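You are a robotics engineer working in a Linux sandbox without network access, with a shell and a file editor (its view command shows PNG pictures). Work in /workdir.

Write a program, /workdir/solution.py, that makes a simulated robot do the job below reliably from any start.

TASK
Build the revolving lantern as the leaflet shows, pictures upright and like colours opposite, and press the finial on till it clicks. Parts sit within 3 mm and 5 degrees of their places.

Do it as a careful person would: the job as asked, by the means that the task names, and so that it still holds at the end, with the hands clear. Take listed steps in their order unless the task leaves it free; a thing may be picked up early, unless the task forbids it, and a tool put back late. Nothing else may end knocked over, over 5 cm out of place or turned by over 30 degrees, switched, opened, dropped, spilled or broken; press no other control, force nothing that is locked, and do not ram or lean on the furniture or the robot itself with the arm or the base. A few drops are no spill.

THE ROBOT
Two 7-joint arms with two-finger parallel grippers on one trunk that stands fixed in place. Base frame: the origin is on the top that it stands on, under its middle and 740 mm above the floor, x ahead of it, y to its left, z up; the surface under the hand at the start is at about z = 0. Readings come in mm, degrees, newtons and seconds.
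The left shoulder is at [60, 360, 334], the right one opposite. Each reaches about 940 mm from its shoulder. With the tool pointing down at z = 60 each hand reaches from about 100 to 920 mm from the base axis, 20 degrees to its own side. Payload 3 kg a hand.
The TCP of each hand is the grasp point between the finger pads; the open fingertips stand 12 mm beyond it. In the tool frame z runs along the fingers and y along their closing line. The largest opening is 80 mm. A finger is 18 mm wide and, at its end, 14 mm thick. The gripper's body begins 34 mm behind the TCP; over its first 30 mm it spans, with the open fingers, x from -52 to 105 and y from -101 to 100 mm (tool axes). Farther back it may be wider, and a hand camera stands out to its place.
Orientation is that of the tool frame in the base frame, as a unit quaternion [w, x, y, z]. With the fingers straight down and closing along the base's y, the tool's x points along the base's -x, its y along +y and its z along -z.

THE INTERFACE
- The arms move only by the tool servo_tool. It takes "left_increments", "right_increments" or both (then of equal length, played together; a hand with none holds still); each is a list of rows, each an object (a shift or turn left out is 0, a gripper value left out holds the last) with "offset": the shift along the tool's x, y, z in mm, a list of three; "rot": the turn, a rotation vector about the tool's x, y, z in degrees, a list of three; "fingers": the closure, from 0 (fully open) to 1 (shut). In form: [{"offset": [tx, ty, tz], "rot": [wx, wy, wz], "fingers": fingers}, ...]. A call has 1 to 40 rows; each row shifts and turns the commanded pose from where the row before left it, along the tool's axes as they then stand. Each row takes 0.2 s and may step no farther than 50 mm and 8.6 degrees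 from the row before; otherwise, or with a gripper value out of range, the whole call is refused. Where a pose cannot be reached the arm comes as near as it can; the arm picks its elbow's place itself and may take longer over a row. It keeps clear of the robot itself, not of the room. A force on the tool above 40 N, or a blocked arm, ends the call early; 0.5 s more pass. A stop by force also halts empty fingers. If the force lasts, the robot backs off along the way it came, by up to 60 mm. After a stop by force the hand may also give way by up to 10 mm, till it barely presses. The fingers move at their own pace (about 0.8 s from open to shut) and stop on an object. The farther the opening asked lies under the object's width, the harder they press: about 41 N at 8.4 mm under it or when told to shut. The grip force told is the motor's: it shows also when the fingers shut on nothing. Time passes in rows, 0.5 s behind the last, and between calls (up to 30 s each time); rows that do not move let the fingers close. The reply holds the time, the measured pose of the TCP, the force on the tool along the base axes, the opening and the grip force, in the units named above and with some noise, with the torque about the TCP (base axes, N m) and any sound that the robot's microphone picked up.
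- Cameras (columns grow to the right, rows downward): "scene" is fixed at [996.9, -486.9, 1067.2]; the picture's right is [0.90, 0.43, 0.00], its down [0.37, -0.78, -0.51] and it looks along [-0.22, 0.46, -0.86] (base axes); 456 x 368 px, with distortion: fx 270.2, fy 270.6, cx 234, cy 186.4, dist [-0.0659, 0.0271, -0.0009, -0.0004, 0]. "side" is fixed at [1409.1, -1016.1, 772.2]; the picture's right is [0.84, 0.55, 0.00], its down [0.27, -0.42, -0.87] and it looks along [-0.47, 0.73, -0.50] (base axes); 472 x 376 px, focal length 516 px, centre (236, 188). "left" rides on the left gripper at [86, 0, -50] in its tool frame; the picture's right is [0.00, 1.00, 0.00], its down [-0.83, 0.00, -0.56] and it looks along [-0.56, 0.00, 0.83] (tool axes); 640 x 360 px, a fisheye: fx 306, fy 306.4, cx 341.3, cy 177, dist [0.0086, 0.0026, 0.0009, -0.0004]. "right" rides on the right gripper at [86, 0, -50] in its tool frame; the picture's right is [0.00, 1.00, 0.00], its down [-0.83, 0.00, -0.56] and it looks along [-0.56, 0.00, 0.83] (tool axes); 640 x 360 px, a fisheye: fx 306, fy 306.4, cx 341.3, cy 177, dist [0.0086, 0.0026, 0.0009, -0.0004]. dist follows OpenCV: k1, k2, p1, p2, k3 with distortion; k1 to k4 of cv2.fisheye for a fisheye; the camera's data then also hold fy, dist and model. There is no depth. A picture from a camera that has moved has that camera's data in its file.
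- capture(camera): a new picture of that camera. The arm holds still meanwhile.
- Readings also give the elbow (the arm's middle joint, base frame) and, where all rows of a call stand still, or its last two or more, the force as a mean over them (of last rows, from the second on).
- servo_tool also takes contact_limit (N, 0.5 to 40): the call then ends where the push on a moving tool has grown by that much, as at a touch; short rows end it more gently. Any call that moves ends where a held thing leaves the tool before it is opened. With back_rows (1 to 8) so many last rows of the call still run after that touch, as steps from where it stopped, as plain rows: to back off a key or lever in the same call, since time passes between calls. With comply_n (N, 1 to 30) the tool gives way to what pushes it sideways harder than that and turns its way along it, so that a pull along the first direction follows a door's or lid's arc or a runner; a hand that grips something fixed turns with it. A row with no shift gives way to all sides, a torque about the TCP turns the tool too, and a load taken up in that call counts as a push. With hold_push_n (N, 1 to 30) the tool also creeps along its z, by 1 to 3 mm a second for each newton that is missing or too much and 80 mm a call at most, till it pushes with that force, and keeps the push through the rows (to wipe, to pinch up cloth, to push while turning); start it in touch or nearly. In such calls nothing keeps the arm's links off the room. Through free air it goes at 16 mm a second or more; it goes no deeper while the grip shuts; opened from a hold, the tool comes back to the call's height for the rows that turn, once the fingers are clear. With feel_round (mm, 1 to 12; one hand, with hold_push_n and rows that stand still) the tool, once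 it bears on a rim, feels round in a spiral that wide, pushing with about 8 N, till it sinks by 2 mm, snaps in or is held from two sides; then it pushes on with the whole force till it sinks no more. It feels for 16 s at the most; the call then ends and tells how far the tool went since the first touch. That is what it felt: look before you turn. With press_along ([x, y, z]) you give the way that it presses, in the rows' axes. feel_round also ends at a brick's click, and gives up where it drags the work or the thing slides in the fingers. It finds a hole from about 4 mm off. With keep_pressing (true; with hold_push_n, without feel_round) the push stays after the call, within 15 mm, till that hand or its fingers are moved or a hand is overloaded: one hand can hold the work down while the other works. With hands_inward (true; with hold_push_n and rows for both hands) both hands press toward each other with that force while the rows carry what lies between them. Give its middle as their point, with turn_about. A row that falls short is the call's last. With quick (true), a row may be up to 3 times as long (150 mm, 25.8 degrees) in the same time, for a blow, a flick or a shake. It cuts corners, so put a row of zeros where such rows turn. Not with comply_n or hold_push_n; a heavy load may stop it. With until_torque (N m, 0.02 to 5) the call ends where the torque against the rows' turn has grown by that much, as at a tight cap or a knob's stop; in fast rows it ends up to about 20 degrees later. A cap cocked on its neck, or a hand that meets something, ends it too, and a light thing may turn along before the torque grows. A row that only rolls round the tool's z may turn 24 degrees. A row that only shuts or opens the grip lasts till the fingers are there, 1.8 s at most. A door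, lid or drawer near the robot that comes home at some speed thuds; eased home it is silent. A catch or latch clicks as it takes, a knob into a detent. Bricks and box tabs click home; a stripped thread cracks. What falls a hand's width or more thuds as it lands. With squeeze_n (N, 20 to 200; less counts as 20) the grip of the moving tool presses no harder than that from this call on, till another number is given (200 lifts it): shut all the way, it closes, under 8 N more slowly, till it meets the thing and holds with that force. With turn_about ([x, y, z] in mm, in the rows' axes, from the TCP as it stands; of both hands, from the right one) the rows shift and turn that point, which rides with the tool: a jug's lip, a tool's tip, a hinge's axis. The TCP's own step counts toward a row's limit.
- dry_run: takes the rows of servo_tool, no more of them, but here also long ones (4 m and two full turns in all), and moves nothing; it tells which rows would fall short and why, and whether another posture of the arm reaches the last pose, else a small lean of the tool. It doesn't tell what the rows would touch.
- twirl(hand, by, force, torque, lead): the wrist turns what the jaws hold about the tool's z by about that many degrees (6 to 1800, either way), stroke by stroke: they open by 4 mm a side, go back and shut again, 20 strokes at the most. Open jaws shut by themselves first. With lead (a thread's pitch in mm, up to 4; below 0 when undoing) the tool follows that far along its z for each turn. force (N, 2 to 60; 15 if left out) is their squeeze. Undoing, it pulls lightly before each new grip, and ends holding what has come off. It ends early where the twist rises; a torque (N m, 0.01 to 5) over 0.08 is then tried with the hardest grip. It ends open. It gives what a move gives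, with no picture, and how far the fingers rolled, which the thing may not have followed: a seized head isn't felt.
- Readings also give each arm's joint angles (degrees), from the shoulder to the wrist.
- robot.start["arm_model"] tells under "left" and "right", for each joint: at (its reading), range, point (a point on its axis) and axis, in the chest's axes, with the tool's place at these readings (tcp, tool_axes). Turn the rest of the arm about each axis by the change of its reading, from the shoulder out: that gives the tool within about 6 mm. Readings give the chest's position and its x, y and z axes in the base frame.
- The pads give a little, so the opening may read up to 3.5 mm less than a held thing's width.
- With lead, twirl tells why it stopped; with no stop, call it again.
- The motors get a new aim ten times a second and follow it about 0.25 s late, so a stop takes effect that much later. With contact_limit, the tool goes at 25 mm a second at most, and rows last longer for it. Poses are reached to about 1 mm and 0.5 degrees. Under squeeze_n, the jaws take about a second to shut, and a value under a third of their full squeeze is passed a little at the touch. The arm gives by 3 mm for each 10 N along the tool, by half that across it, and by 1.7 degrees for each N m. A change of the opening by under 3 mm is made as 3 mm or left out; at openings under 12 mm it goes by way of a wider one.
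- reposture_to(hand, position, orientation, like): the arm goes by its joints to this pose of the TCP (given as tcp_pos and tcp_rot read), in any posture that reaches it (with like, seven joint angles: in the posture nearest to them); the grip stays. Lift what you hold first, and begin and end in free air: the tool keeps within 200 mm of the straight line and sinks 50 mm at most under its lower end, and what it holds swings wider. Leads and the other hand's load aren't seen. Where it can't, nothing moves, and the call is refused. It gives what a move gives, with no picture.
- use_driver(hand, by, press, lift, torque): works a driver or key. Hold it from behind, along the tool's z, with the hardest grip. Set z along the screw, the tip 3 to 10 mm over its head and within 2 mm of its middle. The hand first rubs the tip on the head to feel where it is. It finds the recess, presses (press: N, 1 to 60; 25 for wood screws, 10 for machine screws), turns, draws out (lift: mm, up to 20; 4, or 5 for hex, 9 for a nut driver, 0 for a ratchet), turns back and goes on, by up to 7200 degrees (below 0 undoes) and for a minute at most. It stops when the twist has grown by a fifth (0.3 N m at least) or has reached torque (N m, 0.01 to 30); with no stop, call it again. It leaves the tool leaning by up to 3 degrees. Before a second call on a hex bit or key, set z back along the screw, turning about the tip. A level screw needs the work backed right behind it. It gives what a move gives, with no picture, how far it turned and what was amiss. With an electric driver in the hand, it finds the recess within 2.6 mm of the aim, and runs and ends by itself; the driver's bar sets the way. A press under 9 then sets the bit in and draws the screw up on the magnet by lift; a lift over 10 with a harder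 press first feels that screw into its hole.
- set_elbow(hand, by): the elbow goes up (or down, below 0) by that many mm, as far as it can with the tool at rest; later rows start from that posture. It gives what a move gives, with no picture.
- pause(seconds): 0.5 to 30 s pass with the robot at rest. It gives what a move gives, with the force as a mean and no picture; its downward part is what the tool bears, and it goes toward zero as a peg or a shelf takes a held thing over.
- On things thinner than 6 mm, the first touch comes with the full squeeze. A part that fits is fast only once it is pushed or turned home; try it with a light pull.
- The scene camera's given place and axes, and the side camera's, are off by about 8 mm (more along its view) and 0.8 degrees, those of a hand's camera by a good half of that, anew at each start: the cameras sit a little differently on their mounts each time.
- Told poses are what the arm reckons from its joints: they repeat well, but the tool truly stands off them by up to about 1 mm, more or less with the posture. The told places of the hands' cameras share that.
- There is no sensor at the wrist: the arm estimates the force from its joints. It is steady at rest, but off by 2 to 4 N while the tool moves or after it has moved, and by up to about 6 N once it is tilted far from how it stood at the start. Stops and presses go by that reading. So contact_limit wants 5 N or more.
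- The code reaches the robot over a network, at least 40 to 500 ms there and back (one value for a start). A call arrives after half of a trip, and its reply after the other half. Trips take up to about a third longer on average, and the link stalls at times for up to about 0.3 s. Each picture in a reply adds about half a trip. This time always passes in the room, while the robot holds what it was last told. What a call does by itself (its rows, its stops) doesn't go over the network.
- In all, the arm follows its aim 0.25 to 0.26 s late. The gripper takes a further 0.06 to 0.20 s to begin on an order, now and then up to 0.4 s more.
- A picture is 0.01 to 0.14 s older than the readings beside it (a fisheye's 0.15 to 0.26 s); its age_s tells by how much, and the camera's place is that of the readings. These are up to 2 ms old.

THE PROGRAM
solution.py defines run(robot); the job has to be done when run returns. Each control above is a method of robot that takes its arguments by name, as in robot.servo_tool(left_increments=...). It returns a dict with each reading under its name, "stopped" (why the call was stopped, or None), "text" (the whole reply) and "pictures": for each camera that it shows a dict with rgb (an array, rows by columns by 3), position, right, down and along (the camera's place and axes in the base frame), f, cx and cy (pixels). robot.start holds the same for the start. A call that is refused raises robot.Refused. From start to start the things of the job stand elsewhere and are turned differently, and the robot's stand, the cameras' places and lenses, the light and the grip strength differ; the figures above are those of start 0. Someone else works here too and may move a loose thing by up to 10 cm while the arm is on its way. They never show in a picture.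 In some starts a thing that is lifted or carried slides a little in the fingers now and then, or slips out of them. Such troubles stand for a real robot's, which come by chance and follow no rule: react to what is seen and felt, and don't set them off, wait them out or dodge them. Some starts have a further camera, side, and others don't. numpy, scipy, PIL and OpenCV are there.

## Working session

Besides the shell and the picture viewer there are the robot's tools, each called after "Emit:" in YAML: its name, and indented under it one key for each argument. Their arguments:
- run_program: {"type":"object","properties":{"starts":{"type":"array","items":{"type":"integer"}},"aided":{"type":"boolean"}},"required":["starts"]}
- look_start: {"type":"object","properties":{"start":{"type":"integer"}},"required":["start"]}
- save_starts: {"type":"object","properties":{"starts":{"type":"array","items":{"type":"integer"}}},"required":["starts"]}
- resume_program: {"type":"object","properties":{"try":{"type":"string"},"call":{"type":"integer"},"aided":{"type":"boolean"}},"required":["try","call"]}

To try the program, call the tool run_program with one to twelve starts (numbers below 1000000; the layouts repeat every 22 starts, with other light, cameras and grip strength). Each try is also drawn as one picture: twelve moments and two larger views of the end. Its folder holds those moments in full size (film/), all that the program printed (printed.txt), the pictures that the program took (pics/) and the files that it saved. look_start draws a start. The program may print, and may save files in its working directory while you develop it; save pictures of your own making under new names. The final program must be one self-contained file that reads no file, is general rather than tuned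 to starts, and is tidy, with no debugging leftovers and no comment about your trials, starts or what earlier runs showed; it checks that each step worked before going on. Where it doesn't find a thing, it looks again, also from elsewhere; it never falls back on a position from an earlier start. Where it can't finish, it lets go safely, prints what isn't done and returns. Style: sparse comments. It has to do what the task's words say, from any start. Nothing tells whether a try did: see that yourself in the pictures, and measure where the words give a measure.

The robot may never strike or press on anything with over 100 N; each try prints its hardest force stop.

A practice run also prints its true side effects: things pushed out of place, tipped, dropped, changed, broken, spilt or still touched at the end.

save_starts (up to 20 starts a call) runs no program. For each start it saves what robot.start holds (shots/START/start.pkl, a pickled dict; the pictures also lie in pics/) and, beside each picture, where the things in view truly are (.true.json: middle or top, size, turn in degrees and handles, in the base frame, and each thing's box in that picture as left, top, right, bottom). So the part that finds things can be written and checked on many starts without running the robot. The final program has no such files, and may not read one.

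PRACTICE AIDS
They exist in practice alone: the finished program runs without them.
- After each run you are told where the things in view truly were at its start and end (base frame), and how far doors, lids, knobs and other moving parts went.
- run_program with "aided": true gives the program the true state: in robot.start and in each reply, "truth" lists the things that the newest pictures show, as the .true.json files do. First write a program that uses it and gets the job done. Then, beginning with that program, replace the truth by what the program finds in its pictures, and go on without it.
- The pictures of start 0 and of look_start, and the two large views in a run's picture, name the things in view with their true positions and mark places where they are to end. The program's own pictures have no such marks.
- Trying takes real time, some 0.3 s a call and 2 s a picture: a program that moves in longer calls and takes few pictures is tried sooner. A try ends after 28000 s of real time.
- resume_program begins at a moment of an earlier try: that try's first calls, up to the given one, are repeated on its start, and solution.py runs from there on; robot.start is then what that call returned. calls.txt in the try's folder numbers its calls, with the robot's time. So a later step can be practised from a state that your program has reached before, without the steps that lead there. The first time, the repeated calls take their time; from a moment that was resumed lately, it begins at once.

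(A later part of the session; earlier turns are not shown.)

```bash
cd /workdir && cp -r src dev/src_082 && wc -l src/*.py && ls dev | head -100 && ls -d run* try* 2>/dev/null | tail -5; ls
```

```text
    92 src/a_geom.py
   167 src/b_arm.py
    83 src/c_parts.py
   119 src/d_view.py
   177 src/e_find.py
   148 src/f_fit.py
    82 src/f_mounts.py
   160 src/g_scene.py
   109 src/h_plan.py
   173 src/i_body.py
   377 src/j_build.py
   192 src/k_planner.py
   148 src/l_rescue.py
   240 src/m_builder.py
    13 src/n_run.py
  2280 total
build.py
cp.py
cpb.py
data.py
det.py
det2.py
det3.py
det4.py
dims.py
draw.py
drops_a.pkl
drops_all.pkl
drops_b.pkl
e1.py
e10.py
e11.py
e12.py
e13.py
e14.py
e15.py
e16.py
e2.py
e3.py
e4.py
e5.py
e6.py
e7.py
e8.py
e9.py
est.py
ev.sh
ev2.sh
exp.py
feas.py
feas2.py
feas3.py
feas4.py
feas5.py
fv.py
hooks.py
kin.py
lg.sh
lib0.py
load.py
m1.py
m2.py
m3.py
m4.py
m5.py
m6.py
m7.py
meas.py
mem.py
mk.sh
mock.py
montage.py
p1.py
p2.py
p3.py
panels_all.pkl
par.sh
plan1.py
res.py
show.py
src_060
src_062
src_070
src_074
src_080
src_082
st.py
sub.py
t1.py
t10.py
t11.py
t12.py
t13.py
t14.py
t15.py
t16.py
t17.py
t18.py
t2.py
t3.py
t4.py
t40.py
t41.py
t42.py
t43.py
t44.py
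t45.py
t46.py
t5.py
t50.py
t51.py
t52.py
t53.py
t54.py
t55.py
t56.py
runs
dev
pics
runs
shots
solution.py
src
start0
view
```

```bash
cd /workdir && cat src/j_build.py
```

```text
# ---------------------------------------------------------------- how each part is handled

def grips(tips, tilts, along=(0,), aside=(0,)):
    """Grips from above that bring the fingertips down to the given height."""
    return np.array([tool_pose((x, y, tips + 12 * np.cos(np.radians(t)) + 9 * abs(np.sin(np.radians(t)))), 0, t)
                     for t, x, y in grid(tilts, along, aside)])


def turns(count):
    return np.array([pose(yaw=a) for a in np.arange(count) * 360 / count])


def lying_grip(yaw, tilt):
    """A grip on the lying finial from any side."""
    middle = pose(6.6 * abs(np.sin(np.radians(yaw))), yaw=yaw)
    back = (1.5 + 9 * abs(np.sin(np.radians(tilt))) - 9.5) / np.cos(np.radians(tilt)) + 12
    return inv(FINIAL_REST) @ middle @ tool_pose((0, 0, 9.5), 0, tilt) @ pose(z=-back)


# turns: how often a grip repeats around the part; width: between the pads; opening: on the way to it;
# entry: length of the way into its seat; support: what it is built on; seats: its places there.
Handling = namedtuple('Handling', 'grips turns width opening entry support seats')
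ROUND = 24
HANDLING = {
    'light': Handling(grips(6.5, range(-50, 51, 10)), ROUND, 40, 56, 4, 'base', [pose(z=18)]),
    'spindle': Handling(grips(58, range(-30, 31, 5)), ROUND, 6, 26, 12, 'light', [pose(z=6)]),
    'drum': Handling(grips(57, range(-40, 41, 10)), ROUND, 14, 34, 54, 'light', [pose(z=33)]),
    'post': Handling(grips(98, range(-50, 51, 5)), 4, 16, 30, 11, 'base', [pose(x, y, 7) for x, y in CORNERS]),
    'panel': Handling(grips(88, range(-30, 31, 5), (-25, 0, 25)), 2, 4, 15, 121, 'base', turns(4) @ pose(0, 53, 18)),
    'frame': Handling(grips(1.5, range(-30, 31, 10), aside=(-53.15, 53.15)), 4, 33.5, 52, 11, 'base', [pose(z=128)]),
    'roof': Handling(grips(37, range(-50, 51, 10)), 4, 26, 46, 8, 'frame', [pose(z=4)]),
    'finial': Handling(np.array([tool_pose((0, 0, 13), 0, s * t) @ pose(z=-6) for t in range(65, 86, 5)
                                 for s in (-1, 1)]), ROUND, 21, 42, 8, 'roof', [pose(z=53)]),
}
LYING_SIDES = np.vstack([grid(grid((0, 180), range(-30, 31, 15)).sum(1), range(-40, 41, 10)),
                         grid((90, 270), range(-30, 31, 10))])
LYING_GRIPS = np.array([lying_grip(*side) for side in LYING_SIDES])
STANDING_GRIPS = grips(5, range(-30, 31, 15))
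HOVER = 60.
MEETING = np.array([500., 0., 480.])
# Where to try next if a part stands on the rim of its seat.
PECKS = np.vstack([[(0, 0), (0, 0)], circle(1.3, 4)[[0, 2, 1, 3]], circle(2.3, 8)[[1, 5, 3, 7, 0, 4, 2, 6]]])

# Tool poses whose camera looks at the origin from all sides, and the boxes by which a hand hides things.
LOOKOUTS = np.array([pose(yaw=side) @ tool_pose(apply(pose(pitch=rise), (-far, 0, 0)), pan, 90 - rise, 180) @ inv(CAMERA)
                     for side, rise, far, pan in grid(range(0, 360, 15), (20, 30, 40, 50), (270, 340, 420), (-30, 0, 30))])
PALM = [box(30, 101, -115, -34), box(35, 22, -95, -42, 75)]

# slant: how the open jaws stand against the part as it will lie between them.
Grasp = namedtuple('Grasp', 'hand name grip start slant opening', defaults=(np.eye(4), None))


def level(T):
    return pose(*T[:3, 3], yaw_of(T))


def swung(tool, point):
    """The tool turned about the wrist till it is at a point close by."""
    shift = point - tool[:3, 3]
    return moved(tool, shift) @ twist(np.r_[0, 0, 0, np.degrees(np.cross(UP, shift @ tool[:3, :3])) / TOOL_LENGTH])


def facing(seat, T, count):
    """The seat turned about its axis as near to T as the part's symmetry allows."""
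    yaw = yaw_of(inv(seat) @ T)
    return seat @ pose(yaw=yaw if count == ROUND else np.round(yaw * count / 360) * 360 / count)


def refit(views, shape, T, others, pivot, tight, wide, rises=(0,)):
    """A pose near T or, if that fits clearly better, one farther off, higher or lower; and its share."""
    near = fit(views, shape, T, tight, others, pivot, (5, 3, 2))
    reaches = (14, 7, 4, 2) if len(rises) == 1 else (7, 4, 2)
    far = max((fit(views, shape, moved(T, rise * UP), wide, others, pivot, reaches) for rise in rises), key=lambda f: f[1])
    return far if far[1] > near[1] + .11 * (tight != wide) else near


# ---------------------------------------------------------------- picking and placing

class Hands(Body):
    def call(self, control, **arguments):
        stopped = super().call(control, **arguments)
        for hand, load in self.loads.items():
            if load and self.gap(hand) < .55 * HANDLING[kind_of(load.name)].width:
                self.scene.poses[load.name], self.loads[hand] = self.held(hand), None
                raise Missing(load.name, 'slipped out of the fingers')
        return stopped

    def locate(self, hand, name):
        """Measures a part from close by, with the stand that it is in; tells whether it is about as it was."""
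        scene, view = self.scene, self.look(hand)
        whole, before = scene.carriers.get(name, name), scene.poses[name]
        T, share = scene.pinpoint(whole, [view], scene.poses[whole])
        if share < (.65 if name == 'finial' else .35):
            raise Missing(whole)
        scene.move(whole, T)
        change = inv(before) @ scene.poses[name]
        if np.linalg.norm(change[:3, 3]) > 9 or lean_of(change) > 12:
            return False
        if whole != name:
            start = T @ SEATS[whole][name] if whole in SEATS else scene.poses[name]
            T, share = scene.pinpoint(name, [view], start)
            if share < .35 and kind_of(name) == 'panel':
                raise Missing(name)
            # Wood hardly shows against the wood of its stand.
            scene.move(name, T if share > .3 else start)
        return True

    def grasp(self, grasp):
        hand, name, grip, start, _, opening = grasp
        h = HANDLING[kind_of(name)]
        self.fingers(hand, opening or h.opening)
        self.approach(hand, start)
        if not self.locate(hand, name):
            raise Failed(f'the {kind_of(name)} has been shifted')
        T = self.scene.poses[name]
        goal, leaning = T @ grip, self.scene.carriers.get(name) == 'panel stand'
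        if leaning:
            slot = self.scene.poses['panel stand'] @ SEATS['panel stand'][name]
            T = slot @ pose((inv(slot) @ T)[0, 3])
            goal = swung(T @ grip, goal[:3, 3])
        self.glide(hand, moved(goal, 28 * upward(goal)), 60)
        self.glide(hand, goal, 25, contact_limit=8)
        if np.linalg.norm((self.tool(hand) - goal)[:3, 3]) > 2.5:
            if leaning:
                # A finger that has landed on a neighbour tips it aside.
                self.fingers(hand, h.opening + 14)
            raise Missing(name, 'could not be reached')
        if leaning:
            self.glide(hand, T @ grip, 20)
            self.scene.poses[name] = T
        self.fingers(hand, 0)
        if not .55 * h.width < self.gap(hand) < h.width + (12 if name == 'finial' or name in self.scene.fallen else 3):
            raise Missing(name, 'was missed')

    def pick(self, grasp):
        hand, name = grasp.hand, grasp.name
        self.grasp(grasp)
        T, carrier = self.scene.poses.pop(name), self.scene.carriers.pop(name, None)
        in_hand, way = grasp.slant @ inv(self.tool(hand)) @ T, upward(self.tool(hand))
        in_hand[1, 3] = (grasp.slant @ inv(grasp.grip))[1, 3]
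        origin = level(inv(self.scene.poses[carrier]) @ T) if carrier else T
        self.loads[hand], self.clicked = Load(name, in_hand, grasp.start, carrier, origin), False
        self.nudge(hand, 25 * way, 30)
        deep = name in self.scene.fallen or np.linalg.norm((T - self.scene.poses['base'])[:2, 3]) < 80
        self.nudge(hand, 35 * way + max(HANDLING[kind_of(name)].entry - 35, 0) * deep * UP, 80)

    def release(self, hand, T, carrier=None):
        """Lets go of the part, which then is at T, and rises."""
        name, self.loads[hand] = self.loads[hand].name, None
        self.scene.note(name, T, carrier, slanted=name in self.scene.fallen and not carrier)
        self.fingers(hand, HANDLING[kind_of(name)].opening)
        self.nudge(hand, 45 * UP, 60)

    def ease_off(self, hand):
        """The spindle may spring out of the light as the jaws open, so the palm holds it down and leaves it slowly."""
        self.nudge(hand, -2.5 * UP, 50, gap=14)
        self.call('pause', seconds=1)
        self.nudge(hand, 7 * UP, 2)

    def set_down(self, hand, T):
        """Lowers the part from over T till it rests on the table."""
        goal = T @ inv(self.loads[hand].in_hand)
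        self.glide(hand, moved(goal, 12 * UP), 50)
        self.glide(hand, moved(goal, -5 * UP), 12, contact_limit=5)
        self.release(hand, T)

    def post_witness(self, hand, seat):
        """Brings the other hand's camera to where it shows the held part and its seat from the side, if it can."""
        other, tool, kind = OTHER[hand], self.tool(hand), kind_of(self.loads[hand].name)
        now = self.joints(hand)[None]
        seated = self.arms[hand].follow(now, moved(tool, (seat - self.held(hand))[:3, 3])[None], 6)
        busy = self.bulk(hand, np.vstack([now, seated[~np.isnan(seated[:, 0])]]), 25)
        middle = tool[:3, 3] * [1, 1, .5]
        tools = moved(LOOKOUTS, middle)
        tools = tools[(tools[:, 0, 3] > 450) & ((tools[:, 1, 3] - middle[1]) * self.arms[other].side < 0)]
        scores, starts = rate(self.arms[other], tools, 0, [], self.gap(other), self.obstacles() + busy, self.joints(other))
        screens = self.scene.solids() + placed(tool, PALM + finger_boxes(self.gap(hand)))
        targets = [cover(solids_of(kind, self.held(hand)))[:, :3], apply(pose(*seat[:2, 3], 20), np.c_[circle(70), [0] * 12])]
        for k in np.flatnonzero(scores):
            eye = (tools[k] @ CAMERA)[:3, 3]
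            shown = [np.mean(cast(screens, eye, unit(p - eye)).min(0) > np.linalg.norm(p - eye, axis=1)) for p in targets]
            scores[k] *= np.prod(shown) * (.2 + abs(unit(middle - eye) @ tool[:3, 1])) * 300 / np.linalg.norm(middle - eye)
        for k in np.argsort(-scores)[:min(3, (scores > .05).sum())]:
            log('NOTE witness', round(scores[k], 2), (tools[k] @ CAMERA)[:3, 3] - middle)  #DEV
            try:
                self.travel(other, starts[k])
                return [other]
            except NoWay:
                continue
        return []

    def watch(self, hands, support, but=(), first=False):
        """Pictures from the hands that agree on where the lantern or a stand is; this is measured anew."""
        scene, views = self.scene, [self.look(hand, past_load=False, settle=hand == hands[0]) for hand in hands]
        whole = scene.carriers.get(support, support)
        firm = [whole] + [n for n in scene.riders(whole) if kind_of(n) in ('post', 'frame') and n not in but]
        firm = ['roof'] if support == 'roof' else firm
        scene.move(whole, moved(scene.poses[whole], -first * scene.poses[whole][2, 3] * UP))
        start, wide = scene.poses[firm[0]], [6, 6, 1.5, .2, .2, 6]
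        shape = [s for n in firm for s in placed(inv(start) @ scene.poses[n], LOOKS[kind_of(n)])]
        others, load = scene.solids(firm), self.loads[hands[0]]
        others += solids_of(load.name, self.held(hands[0])) if load else []
        for view in views[1:]:
            view.fingers, view.slack = view.fingers + views[0].fingers + placed(views[0].tool, PALM), .6
        found, share = refit(views, shape, start, others, start, wide if first else [.5, .5, .4, .1, .1, .3], wide)
        if first and share < .3:
            raise Missing(whole)
        scene.move(whole, level(found) @ inv(start) @ scene.poses[whole])
        for view in views[1:]:
            view.slack = 0.
            seen, share = fit([view], shape, found, [1.5, 1.5, 1.5, .15, .15, .15], others, reaches=(5, 3, 2))
            if share > .3:
                view.pose = found @ inv(seen) @ view.pose
        return views

    def measure_load(self, hand, views):
        """The held part may have slid in the fingers."""
        load = self.loads[hand]
        T, _ = refit(views, LOOKS[kind_of(load.name)], self.held(hand), self.scene.solids(), self.tool(hand),
                     [.7, .4, .7, .15, .7, .15], [2.5, .4, 2.5, .15, 4, .15], range(-24, 13, 4))
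        if np.abs(T - self.held(hand))[:3, 3].max() > 3: log('NOTE slid', (T - self.held(hand))[:3, 3].round(1))  #DEV
        self.loads[hand] = load._replace(in_hand=inv(self.tool(hand)) @ T)
        return solids_of(load.name, T)

    def sight(self, hands, support, first=False):
        """Measures what the held part goes on and, in the same pictures, the part itself."""
        scene, views = self.scene, self.watch(hands, support, first=first)
        load = self.measure_load(hands[0], views)
        if first and support in ('light', 'frame'):
            scene.poses[support] = fit(views, SHAPES[support], scene.poses[support], [.7, .7, .3, 0, 0, .5],
                                       scene.solids([support]) + load, reaches=(4, 2))[0]

    def insert(self, hand, support, seat):
        """Brings the held part from over its seat down into it, lets go and checks it."""
        name, whole = self.loads[hand].name, self.scene.carriers.get(support, support)
        h, hands = HANDLING[kind_of(name)], [hand] + self.post_witness(hand, self.scene.poses[support] @ seat)

        def goal(rise, aside=(0, 0)):
            T = facing(level(self.scene.poses[support]) @ seat, self.held(hand), h.turns)
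            return moved(T @ inv(self.loads[hand].in_hand), [*aside, rise])

        def short():
            return (self.tool(hand) - goal(0))[2, 3]

        def entered():
            return short() < .85 * h.entry - 1

        self.sight(hands, support, first=True)
        self.glide(hand, goal(h.entry + 9), 40)
        self.sight(hands, support)
        pushes = 0
        for attempt, aside in enumerate(PECKS):
            aside = aside * (not entered())
            self.glide(hand, goal(min(short(), h.entry) + 3, aside), 15)
            # It is to bear lightly on its seat: a light part may bounce out if it is dropped the last bit.
            if self.glide(hand, goal(-2, aside), 15, contact_limit=7):
                self.nudge(hand, -1.5 * UP, 10)
            self.sight(hands, support)
            log('   SHORT', name, short(), (self.tool(hand) - goal(0))[:2, 3])  #DEV
            if entered() and name == 'finial':
                self.press(hand)
                pushes += 2
            elif entered() and 1.8 < short() < 12 and name != 'spindle':
                self.nudge(hand, -(short() + 8) * UP, 10, contact_limit=12)
                self.sight(hands, support)
                pushes += 1
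                log('   PUSHED', name, short(), (self.tool(hand) - goal(0))[:2, 3])  #DEV
            strained = attempt < 2 and np.linalg.norm((self.tool(hand) - goal(0))[:2, 3]) > 2
            if self.clicked if name == 'finial' else short() < 2.4 and not strained:
                T = goal(0) @ self.loads[hand].in_hand
                if support == 'light' and name == 'spindle' and inv(self.loads[hand].in_hand)[2, 3] < 51:
                    self.ease_off(hand)
                self.release(hand, T, whole)
                return self.check(name, self.watch(hands, support, [name]))
            if pushes > 3:
                break
        raise Failed(f'the {kind_of(name)} does not go into its place')

    def press(self, hand):
        """Presses the held part down, harder and harder, till it clicks; then takes the load off."""
        depth = 0
        while not self.clicked and depth < 24:
            if self.nudge(hand, -3 * UP, 10, contact_limit=40):
                return
            depth += 3
            log('NOTE press', self.force(hand)[2], self.clicked)  #DEV
        self.nudge(hand, max(depth - 2, 0) * UP, 20)

    def put_back(self, hand):
        load = self.loads[hand]
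        self.approach(hand, load.start)
        if load.carrier:
            self.insert(hand, load.carrier, load.origin)
        else:
            self.set_down(hand, load.origin)

    def check(self, name, views):
        """Looks whether a part that was let go sits in its place; if it does not, it counts as loose again."""
        kind, seat, others = kind_of(name), self.scene.poses[name], self.scene.solids([name])
        T, share = refit(views, LOOKS[kind], seat, others, seat, [1, 1, .5, .5, .5, 1], [4, 4, 1.5, 3, 3, 4], (1, 5, 9, 13))
        off = inv(seat) @ T
        log('   CHECK', round(share, 2), off[:3, 3], lean_of(off))  #DEV
        if share < .25:
            self.scene.note(name, seat)
            raise Missing(name, 'does not show in its place')
        if kind != 'finial' and (max(np.hypot(*off[:2, 3]), off[2, 3]) > 3 or lean_of(off) > 5):
            T, _ = fit(views, LOOKS[kind], T, [4, 4, 4, 10, 10, 6], others, footing(kind, T), (8, 8, 4, 2))
            self.scene.note(name, T, slanted=True)
            raise Failed(f'the {kind} does not sit right')

    def seek(self, name, hand):
        """Finds a thing anew: looks from where the hand is, then from the best points of the survey."""
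        kind, scene, last = kind_of(name), self.scene, self.scene.poses[name][:3, 3]
        others = scene.solids([name] + scene.riders(name))
        scene.fallen.discard(name)

        def remoteness(lookout):
            eye = apply(inv(self.arms[lookout[0]].frames(lookout[1])[0, 7] @ CAMERA), last)
            return np.linalg.norm(eye)**3 / eye[2]**2

        def around(span, solids):
            return Maps(views, solids, (max(last[0] - span, 460), min(max(last[0], 600) + span, 960)),
                        (last[1] - span, last[1] + span))

        # What may have toppled has to fit well to pass as upright.
        views, least = [self.look(hand)], 2 * FOUND if kind in TINTS else FOUND
        for hand, q in sorted([(h, self.posture(h, *v)) for h in HANDS for v in SURVEY], key=remoteness)[:6]:
            self.approach(hand, q)
            views.append(self.look(hand))
            if len(views) < 3:
                continue
            if self.find_seated(name, views):
                return
            if kind in PROBES and scene.find(kind, views, around(50 * len(views), others), least):
                return
        find = scene.find_panel if kind == 'panel' else scene.find_fallen
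        if kind in TINTS and find(name, views, around(220, others + self.clutter)):
            return
        T, share = scene.pinpoint(name, views, scene.poses[name])
        if share < .45 or kind in TINTS:
            raise Lost(f'the {kind} is nowhere to be seen')
        scene.move(name, T)

    def find_seated(self, name, views):
        """Tells whether a part shows in one of the places where it may belong."""
        kind, scene, best = kind_of(name), self.scene, (.72 if name == 'spindle' else .45, None, None, None)
        for support, seat in self.vacancies(name):
            seat = level(scene.poses[support]) @ seat
            T, share = scene.pinpoint(name, views, seat)
            best = max(best, (share, T, seat, support), key=lambda b: b[0])
        _, T, seat, support = best
        if support in SEATS:
            scene.note(name, T, support)
        elif support == 'roof' and not self.clicked:
            scene.note(name, T)
        elif support:
            scene.note(name, facing(seat, T, HANDLING[kind].turns), 'base')
            self.check(name, views)
        return bool(support)

    def vacancies(self, name):
        """The free places for a part in the lantern and in the stands, as (support, seat on it)."""
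        scene, h = self.scene, HANDLING.get(kind_of(name))
        places = [(stand, seats[name]) for stand, seats in SEATS.items() if name in seats]
        if h and scene.carriers.get(h.support, h.support) == 'base':
            places += [(h.support, seat) for seat in h.seats]

        def spoils(other, support, seat):
            apart = np.linalg.norm((scene.poses[support] @ seat - scene.poses[other])[:3, 3])
            if kind_of(name) == 'panel' and support == 'base' == scene.carriers.get(other):
                return apart < 20 or (apart > 90) != ((name in scene.yellow) == (other in scene.yellow))
            return apart < 20 and other not in scene.fallen

        others = [other for other in scene.poses if kind_of(other) == kind_of(name) and other != name]
        return [place for place in places if not any(spoils(other, *place) for other in others)]
```

```bash
cd /workdir && cat src/k_planner.py src/m_builder.py src/n_run.py
```

```text
# ---------------------------------------------------------------- choosing what to do

Reach = namedtuple('Reach', 'scores grips starts')
Plan = namedtuple('Plan', 'score grasp seat start hope')
GOOD = .1
STAND_PLAY = 41.


def merit(plans):
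    return np.prod([plan.score + .01 * plan.hope for plan in plans])


def outlook(kind):
    """Upright grips on the middle are best; a camera that leans over the fingers sees less of what they hold."""
    lean, aside = HANDLING[kind].grips[:, 0, 2:].T
    sight = np.exp(-(lean / np.where(lean > 0, .6, 1.1))**2 - (aside / 50)**2)
    return .3 + .7 * sight / sight.max()


def slides(balls, shift, others, room):
    """Whether balls can be moved by shift while they keep that much room, or as much as they have now."""
    path = balls + np.linspace(0, 1, int(np.linalg.norm(shift) / 8) + 2)[:, None, None] * np.r_[shift, 0]
    gaps = clearances(others, path, 20).min(1)
    return gaps.min() > min(room, gaps[0] - .5)


class Planner(Hands):
    def __init__(self, robot):
        super().__init__(robot)
        self.homes, self.unlucky = {}, []

    def parts(self, kind):
        return sorted(name for name in self.scene.poses if kind_of(name) == kind)

    def waiting(self, kind):
        return [name for name in self.parts(kind) if self.scene.carriers.get(name) != 'base']

    def toppled(self, name):
        """Whether a part needs other grips than its usual ones; those of the finial are for when it lies."""
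        if name == 'finial':
            return lean_of(self.scene.poses[name]) < 60
        return name in self.scene.fallen and kind_of(name) in ('spindle', 'post', 'panel')

    def finished(self, shift=0.):
        """The scene as it will be when only the finial is left, with the base shifted by so much."""
        scene = self.scene.copy()
        scene.move('base', moved(scene.poses['base'], shift))
        for kind, h in list(HANDLING.items())[:-1]:
            scene.poses.update(zip(self.parts(kind), level(scene.poses[h.support]) @ np.array(h.seats)))
        return scene

    def luck(self, hand, starts):
        """Postures like those in which a step has just failed count for less."""
        return np.prod([1 - .7 * np.exp(-dot(starts - q, starts - q) / .3) for side, q in self.unlucky if side == hand], 0)

    def reach(self, hand, kind, poses, rise, solids, grips=None, ways=()):
        """For a part at each pose and each grip: the score, the grip turned as is best, and the joints to start in."""
        h = HANDLING[kind]
        turned = turns(h.turns) @ h.grips[:, None] if grips is None else grips.reshape(len(grips), -1, 4, 4)
        tools = np.asarray(poses)[:, None, None] @ turned
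        shape = tools.shape[:3]
        ways = [np.broadcast_to(np.reshape(way, (-1, 1, 1, 3)), shape + (3,)).reshape(-1, 3) for way in ways]
        scores, starts = rate(self.arms[hand], tools.reshape(-1, 4, 4), rise, ways, h.opening, solids, self.joints(hand))
        scores *= self.luck(hand, starts)
        at = (*np.indices(shape[:2]), scores.reshape(shape).argmax(2))
        return Reach(scores.reshape(shape)[at], turned[at[1:]], starts.reshape(shape + (7,))[at])

    def seatings(self, kind, scene):
        h = HANDLING[kind]
        seats = level(scene.poses[h.support]) @ np.array(h.seats)
        return [self.reach(hand, kind, seats, h.entry + 30, self.obstacles(scene=scene)) for hand in HANDS]

    def plans(self, name, poses, scene, seatings, but=()):
        """The best plan for a part from each of the poses to each of its seats."""
        kind = kind_of(name)
        picks = [self.reach(hand, kind, poses, HOVER, self.obstacles([name, *but], scene)) for hand in HANDS]
        scores = np.stack([pick.scores[:, None] * place.scores for pick, place in zip(picks, seatings)], 2)
        scores *= outlook(kind)

        def best(i, seat):
            a, k = np.unravel_index(scores[i, seat].argmax(), scores.shape[2:])
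            grasp = Grasp(HANDS[a], name, picks[a].grips[i, k], picks[a].starts[i, k])
            # It counts for a little if one end at least is within reach of a hand.
            hope = (max(r.scores[i].max() for r in picks) + .1) * (max(r.scores[seat].max() for r in seatings) + .1)
            return Plan(scores[i, seat, a, k], grasp, seat, seatings[a].starts[seat, k], hope)

        return [[best(i, seat) for seat in range(scores.shape[1])] for i in range(len(poses))]

    def prospects(self, name, poses, scene):
        plans = self.plans(name, poses, scene, self.seatings(kind_of(name), scene))
        return np.array([row[0].score for row in plans])

    def assign(self, kind, scene, seatings, but=()):
        """Shares the free seats out among the waiting parts of a kind, with like colours opposite."""
        h, names = HANDLING[kind], [name for name in self.waiting(kind) if not self.toppled(name)]
        seats = (scene.poses[h.support] @ np.array(h.seats))[:, :3, 3]
        taken = {name: np.linalg.norm(seats - scene.poses[name][:3, 3], axis=1).argmin()
                 for name in self.parts(kind) if name not in self.waiting(kind)}
        table = [self.plans(name, [scene.poses[name]], scene, seatings, but)[0] for name in names]
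        orders = itertools.permutations(set(range(len(seats))) - set(taken.values()))
        if kind == 'panel':
            orders = [order for order in orders if len({(seat + (name in self.scene.yellow)) % 2 for name, seat in
                                                        [*taken.items(), *zip(names, order)]}) == 1]
        return max(([row[seat] for row, seat in zip(table, order)] for order in orders), key=merit)

    def most_urgent(self, kind, plans):
        """The hardest of the good plans goes first, unless it gets easier once other parts are out of its way."""
        if max(plan.score for plan in plans) < GOOD:
            return max(plans, key=lambda plan: plan.score)
        alone = self.assign(kind, self.scene, self.seatings(kind, self.scene), self.waiting(kind))
        return min([(a.score**3 / plan.score**2, plan) for a, plan in zip(alone, plans) if plan.score >= GOOD],
                   key=lambda option: option[0])[1]

    def shifts(self, whole, kind):
        """What it would do for the parts of a kind to slide a stand or the base this way or that."""
        scene, movers = self.scene, [whole] + self.scene.riders(whole)
        T, seatings = scene.poses[whole], self.seatings(kind, scene)
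        empty = [stand for stand in SEATS if not scene.riders(stand)]
        balls = cover([s for name in movers for s in solids_of(name, scene.poses[name])])
        # A panel would slide along its slot.
        steps = grid([0], range(-80, 81, 8), [0]) if whole == 'panel stand' else grid(*[range(-72, 73, 18)] * 2, [0])
        for shift in steps @ T[:3, :3].T:
            if (np.linalg.norm((T - self.homes[whole])[:2, 3] + shift[:2]) < STAND_PLAY
                    and slides(balls, shift, scene.solids(movers + empty) + self.clutter, 4)):
                trial = scene.copy()
                trial.move(whole, moved(T, shift))
                plans = self.assign(kind, trial, self.seatings(kind, trial) if whole == 'base' else seatings)
                bump = 1 if slides(balls, shift, scene.solids(movers), 4) else .2
                yield merit(plans) * bump * np.exp(-np.linalg.norm(shift) / 100), whole, shift

    def handle(self, names, shift):
        """The best grasp on one of the parts by which to drag what they stand in, with its score."""
        scene, kind, best = self.scene, kind_of(names[0]), (0, None)
        h, whole = HANDLING[kind], scene.carriers[names[0]]
        movers = [whole] + scene.riders(whole)
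        middle = np.mean([scene.poses[name][:3, 3] for name in movers], 0)
        for hand, name, counter in itertools.product(HANDS, names, (1, 0) if kind == 'post' else (0,)):
            at = [scene.poses[name]]
            # A post is best turned as far as its hole allows, against the way that the whole would swing.
            swing = np.clip(np.cross(at[0][:3, 3] - middle, unit(shift))[2], -12, 12) * (kind == 'post')
            every = (pose(yaw=-swing * counter) @ turns(h.turns)[:, None] @ h.grips).reshape(-1, 4, 4)
            free = self.reach(hand, kind, at, HOVER, self.obstacles([name]), every)
            pull = self.reach(hand, kind, at, HOVER, self.obstacles(movers), every, [shift, shift + HOVER * UP])
            scores = np.minimum(free.scores, pull.scores)[0] * np.tile(outlook(kind), h.turns)
            scores /= 1 + (swing * (1 - counter) / 8)**2
            k = scores.argmax()
            if scores[k] > best[0]:
                best = scores[k], Grasp(hand, name, every[k], pull.starts[0, k])
        return best

    def holds_on_finial(self, poses, scene):
        """For each hand, the ways to take the finial from any side; held by its ends it may squirt out."""
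        grips, liking = LYING_GRIPS, .15 + .85 * np.cos(np.radians(LYING_SIDES[:, 0]))**2
        if self.toppled('finial'):
            grips, liking = (turns(ROUND)[:, None] @ STANDING_GRIPS).reshape(-1, 4, 4), 1
        found = [self.reach(hand, 'finial', poses, HOVER, self.obstacles(['finial'], scene), grips) for hand in HANDS]
        return [(reach, reach.scores * liking) for reach in found]

    def finial_in_reach(self, poses, scene):
        return np.max([scores.max(1) for _, scores in self.holds_on_finial(poses, scene)], 0)

    def strokes(self, name, worth):
        """Pushes that take a part to a better place: what each is worth, where the post starts, and its way; or None."""
        T, others, found = self.scene.poses[name], self.scene.solids([name]) + self.clutter, []
        balls = cover(solids_of(name, T))
        middle = apply(T, middle_of(kind_of(name)))
        for heading in range(0, 360, 15):
            along, across = pose(yaw=heading)[:3, :2].T
            ahead = balls[np.abs((middle - balls[:, :3]) @ across) < balls[:, 3] + 10]
            back = ((middle - ahead[:, :3]) @ along + ahead[:, 3]).max() + 13
            start = pose(*(middle - back * along)[:2], 2.5, heading)
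            # It may stand on a leaflet's foot.
            start[2, 3] += 4.5 * (clearances(others, cover(solids_of('post', start))).min() < 4)
            post = cover(solids_of('post', start))
            for length in (20, 35, 55, 80, 110, 150):
                shift, way = length * along, (length + 5) * along
                if not (middle[0] + shift[0] < max(middle[0], 880) and clearances(others, post).min() > 2.5
                        and slides(balls, shift, others, 8) and slides(post, way, others, 4)):
                    break
                found.append((moved(T, shift), np.exp(-length / 100), start, way))
        if not found:
            return None
        ends, shortness, starts, ways = (np.array(x) for x in zip(*found))
        values = worth(ends)
        return values * (values > GOOD) * shortness, starts, ways

    def sweeps(self, hand, strokes):
        values, starts, ways = strokes
        reach = self.reach(hand, 'post', starts, HOVER, self.obstacles(), ways=[ways, ways + HOVER * UP])
        return reach._replace(scores=reach.scores * values[:, None])


# ---------------------------------------------------------------- building

class Builder(Rescuer):
    def pull(self, grasp, shift):
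        hand, whole = grasp.hand, self.scene.carriers[grasp.name]
        self.grasp(grasp)
        before = self.tool(hand)
        self.nudge(hand, shift, 20, contact_limit=10)
        self.scene.move(whole, moved(self.scene.poses[whole], (self.tool(hand) - before)[:3, 3] * [1, 1, 0]))
        self.fingers(hand, HANDLING[kind_of(grasp.name)].opening)
        self.nudge(hand, HOVER * UP, 60)
        self.locate(hand, grasp.name)

    def drag(self, kind, plans):
        """Slides a stand or the base a little, by a part in it, so that more parts of the kind can be built in."""
        options = [option for whole in (kind + ' stand', 'base') for option in self.shifts(whole, kind)]
        for value, whole, shift in sorted(options, key=lambda option: -option[0]):
            if value < 2 * merit(plans):
                break
            names = [name for name in self.scene.riders(whole) if kind_of(name) == ('post' if whole == 'base' else kind)]
            score, grasp = self.handle(names, shift) if names else (0, None)
            if score > GOOD:
                log('DRAG', whole, grasp.name, grasp.hand, shift.round(), round(value, 3), round(merit(plans), 3), round(score, 2))  #DEV
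                if whole == 'base' and self.bring_out_finial(shift):
                    return True
                self.pull(grasp, shift)
                if whole == 'base':
                    # A second grip sets the post square again.
                    self.pull(self.handle([grasp.name], 0 * UP)[1] or grasp, 0 * UP)
                return True
        return False

    def rake(self, name, worth):
        """Pushes a low part that the hands cannot get at, with a post, to a place of more worth."""
        posts = [post for post in self.parts('post') if len(self.waiting('panel')) == 4 and not self.toppled(post)]
        strokes, options = self.strokes(name, worth), [(0, None, None)]
        if not strokes:
            return False
        for hand in HANDS:
            sweeps = self.sweeps(hand, strokes).scores.max(0)
            for post in posts:
                pick = self.reach(hand, 'post', [self.scene.poses[post]], HOVER, self.obstacles([post]))
                scores = sweeps * pick.scores[0] * outlook('post')
                k = scores.argmax()
                options.append((scores[k], k, Grasp(hand, post, pick.grips[0, k], pick.starts[0, k])))
        score, k, grasp = max(options, key=lambda option: option[0])
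        log('RAKE', name, score, grasp and grasp[:2], k)  #DEV
        if score < .01:
            return False
        hand = grasp.hand
        self.pick(grasp)
        for _ in range(4):
            sweeps = self.sweeps(hand, strokes)
            i = sweeps.scores[:, k].argmax()
            if not sweeps.scores[i, k]:
                break
            start = strokes[1][i] @ sweeps.grips[i, k]
            log('STROKE', strokes[0][i], sweeps.scores[i, k], strokes[1][i][:3, 3], strokes[2][i])  #DEV
            self.approach(hand, sweeps.starts[i, k])
            self.glide(hand, start, 25, contact_limit=6)
            self.nudge(hand, strokes[2][i], 15, contact_limit=8)
            self.nudge(hand, -3 * unit(strokes[2][i]), 15)
            self.nudge(hand, HOVER * UP, 60)
            self.scene.move(name, moved(self.scene.poses[name], strokes[2][i] - 5 * unit(strokes[2][i])))
            self.seek(name, hand)
            strokes = worth([self.scene.poses[name]])[0] <= GOOD and self.strokes(name, worth)
            if not strokes:
                break
        self.put_back(hand)
        return True

    def regrip(self, hand):
        """Takes the spindle deeper, down to the palm, while the other hand holds it by its collar."""
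        other, load, arm = OTHER[hand], self.loads[hand], self.arms[hand]
        tilt = np.degrees(np.arcsin(load.in_hand[0, 2]))
        self.fingers(other, 36)
        self.travel(hand, self.posture(hand, MEETING, -90, tilt, 0))
        self.travel(other, self.posture(other, MEETING - 140 * UP, 90, 95, 180))
        self.measure_load(hand, [self.look(hand, past_load=False)])
        T = self.held(hand) @ pose(yaw=-yaw_of(self.held(hand)) - 90 * arm.side)
        self.glide(other, T @ tool_pose((0, 0, 17), 0, 95, 180), 25, contact_limit=8)
        self.fingers(other, 0)
        log('NOTE helper', self.gap(other), self.force(other), self.force(hand))  #DEV
        if 11 < self.gap(other) < 17:
            self.fingers(hand, 20)
            self.glide(hand, T @ tool_pose((0, 0, 56), 0), 25, contact_limit=8)
            self.nudge(hand, -18 * T[:3, 2], 5, contact_limit=5)
            self.fingers(hand, 0)
            log('NOTE deep', (inv(T) @ self.tool(hand))[:3, 3], self.force(other), self.force(hand))  #DEV
            self.loads[hand] = load._replace(in_hand=inv(self.tool(hand)) @ T)
        self.fingers(other, 36)
        self.nudge(other, -80 * UP, 60)
        self.park(other)
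        seat, grip = level(self.scene.poses['light']) @ HANDLING['spindle'].seats[0], inv(self.loads[hand].in_hand)
        reach = self.reach(hand, 'spindle', [seat], 42, self.obstacles(), turns(ROUND) @ grip)
        log('NOTE onward', reach.scores.max().round(2))  #DEV
        if not reach.scores.any():
            raise Failed('the light is out of reach')
        return reach.starts[0, reach.scores.argmax()]

    def carry_finial(self, finished):
        """Puts the finial down where and how it can be taken for the last step."""
        T, standing = self.scene.poses['finial'], self.toppled('finial')
        taken = self.scene.solids(['finial']) + self.clutter + solids_of('frame', self.homes['frame'])
        spots = grid(range(550, 851, 30), range(-450, 451, 30), [10], [0])
        spots = spots[clearances(taken, spots) > 48]
        poses = np.vstack([pose(x, y) @ turns(ROUND) @ (pose() if standing else FINIAL_REST) for x, y in spots[:, :2]])
        if standing:
            values = np.repeat(self.finial_in_reach(poses[::ROUND], finished), ROUND)
        else:
            values = self.prospects('finial', poses, finished).reshape(len(spots), ROUND)
            values = np.prod([np.roll(values, k, 1) for k in (-1, 0, 1)], 0).ravel()**(1 / 3)
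        # Failing that, it goes where the other hand can take it over.
        shared = [self.reach(hand, 'finial', poses, HOVER, self.obstacles(['finial'], finished),
                             np.array([lying_grip(0, 0), lying_grip(180, 0)])).scores.max(1) for hand in HANDS]
        values = np.maximum(values, .3 * np.min(shared, 0) + .002)
        options = [(0, None, None, None)]
        for hand, (pick, scores) in zip(HANDS, self.holds_on_finial([T], self.scene)):
            ks = np.argsort(-scores[0])[:min(16, (scores > 0).sum())]
            if len(ks):
                put = self.reach(hand, 'finial', poses, HOVER, self.obstacles(['finial']), pick.grips[0, ks])
                total = values[:, None] * put.scores * scores[0, ks]**2
                i, j = np.unravel_index(total.argmax(), total.shape)
                grasp = Grasp(hand, 'finial', pick.grips[0, ks[j]], pick.starts[0, ks[j]])
                options.append((total[i, j], grasp, poses[i], put.starts[i, j]))
                log('   carry option', hand, ks[j], scores[0, ks[j]], put.scores[i, j], values[i], poses[i][:2, 3], yaw_of(poses[i] @ inv(FINIAL_REST)))  #DEV
        score, grasp, spot, start = max(options, key=lambda option: option[0])
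        if not score:
            return False
        self.pick(grasp)
        self.travel(grasp.hand, start)
        self.set_down(grasp.hand, spot)
        self.locate(grasp.hand, 'finial')
        return True

    def bring_out_finial(self, shift=0.):
        """Fetches the finial early if it would be hard to get at once the lantern stands."""
        def now_and_later():
            return [self.finial_in_reach([self.scene.poses['finial']], scene)[0]
                    for scene in (self.scene, self.finished(shift))]

        if max(now_and_later()) < 2.5 * GOOD:
            self.rake('finial', lambda poses: self.finial_in_reach(poses, self.scene) / 2.5)
        now, later = now_and_later()
        log('FINIAL', round(now, 2), round(later, 2))  #DEV
        return later < min(.6, .75 * now) and self.carry_finial(self.finished(shift))

    def dislodge(self, name):
        """Pushes a toppled part to where it can be taken."""
        return self.rake(name, lambda poses: 5 * np.array([r[0] for r in self.rescues(name, poses, self.obstacles([name]))]))

    def make_room(self, kind, plans):
        if kind in ('post', 'panel'):
            return self.drag(kind, plans)
        if kind == 'finial':
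            return self.carry_finial(self.scene)
        return kind in LOOSE and self.rake(kind, lambda poses: self.prospects(kind, poses, self.scene))

    def add(self, kind):
        """Builds in one part of that kind, after making room if need be."""
        for tries_left in (4, 3, 2, 1, 0):
            self.scene.straighten()
            toppled = list(filter(self.toppled, self.waiting(kind)))
            if any(map(self.salvage, toppled)):
                return
            if toppled == self.waiting(kind):
                if not (tries_left and self.dislodge(toppled[0])):
                    raise Lost(f'the {kind} lies where it cannot be taken')
                continue
            plans = self.assign(kind, self.scene, self.seatings(kind, self.scene))
            log('PLANS', [(p.grasp.name, p.grasp.hand[0], p.seat, round(float(p.score), 2)) for p in plans])  #DEV
            if min(p.score for p in plans) > (GOOD if kind == 'light' else 2.5 * GOOD) or not tries_left or not self.make_room(kind, plans):
                break
        plan = self.most_urgent(kind, plans)
        hand, h = plan.grasp.hand, HANDLING[kind]
        if not plan.score:
            raise Failed(f'the {kind} is out of reach')
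        log('JOB', plan.grasp.name, hand, plan.seat, round(plan.score, 2), 'tilt', round(np.degrees(np.arcsin(-inv(plan.grasp.grip)[0, 2]))))  #DEV
        self.pick(plan.grasp)
        self.travel(hand, self.regrip(hand) if kind == 'spindle' else plan.start)
        self.insert(hand, h.support, h.seats[plan.seat])

    def recover(self, trouble):
        """Frees the hands, and looks for what went missing."""
        low = min(HANDS, key=lambda hand: self.tool(hand)[2, 3])
        if not self.loads[low]:
            self.fingers(low, min(self.gap(low) + 12, 80))
        self.nudge(low, np.clip(260 - self.tool(low)[2, 3], 0, 50) * UP, 40)
        if isinstance(trouble, Missing):
            self.seek(trouble.name, low)
            self.homes[trouble.name] = self.scene.poses[trouble.name]
        for hand in HANDS:
            if self.loads[hand]:
                self.put_back(hand)

    def persist(self, action, *arguments):
        trouble, self.unlucky = None, []
        for _ in range(8):
            try:
                if trouble:
                    self.recover(trouble)
                if action == self.add and not self.waiting(*arguments):
                    return
                return action(*arguments)
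            except Lost:
                raise
            except Failed as failure:
                log('TROUBLE', failure)  #DEV
                trouble = failure
                self.unlucky += self.aims.items()
        raise trouble

    def begin(self):
        views = self.get_bearings()
        self.homes = dict(self.scene.poses)
        self.scene.yellow = set(sorted(self.parts('panel'), key=lambda panel: self.scene.yellowness(panel, views))[2:])

    def build(self):
        for kind in HANDLING:
            if kind != 'finial' and self.waiting(kind):
                self.persist(self.bring_out_finial)
            while self.waiting(kind):
                self.persist(self.add, kind)
                checkpoint(self, f'{kind}{len(self.waiting(kind))}')  #DEV

    def withdraw(self):
        """Sets down what the hands still hold, and takes them out of the way."""
        for hand in HANDS:
            for action in (self.put_back, self.lower, self.park):
                try:
                    if self.loads[hand] or action == self.park:
                        action(hand)
                except Failed as failure:
                    print(failure)

    def lower(self, hand):
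        self.nudge(hand, -self.tool(hand)[2, 3] * UP, 25, contact_limit=6)
        self.release(hand, self.held(hand))


def run(robot):
    builder = Builder(robot)
    try:
        builder.begin()
        builder.build()
        print('The lantern is built.')
    except Failed as failure:
        left = [kind for kind in HANDLING if builder.waiting(kind) or not builder.parts(kind)]
        print(f'Not finished, since {failure}. Not built in: {", ".join(left)}.')
    finally:
        builder.withdraw()
```

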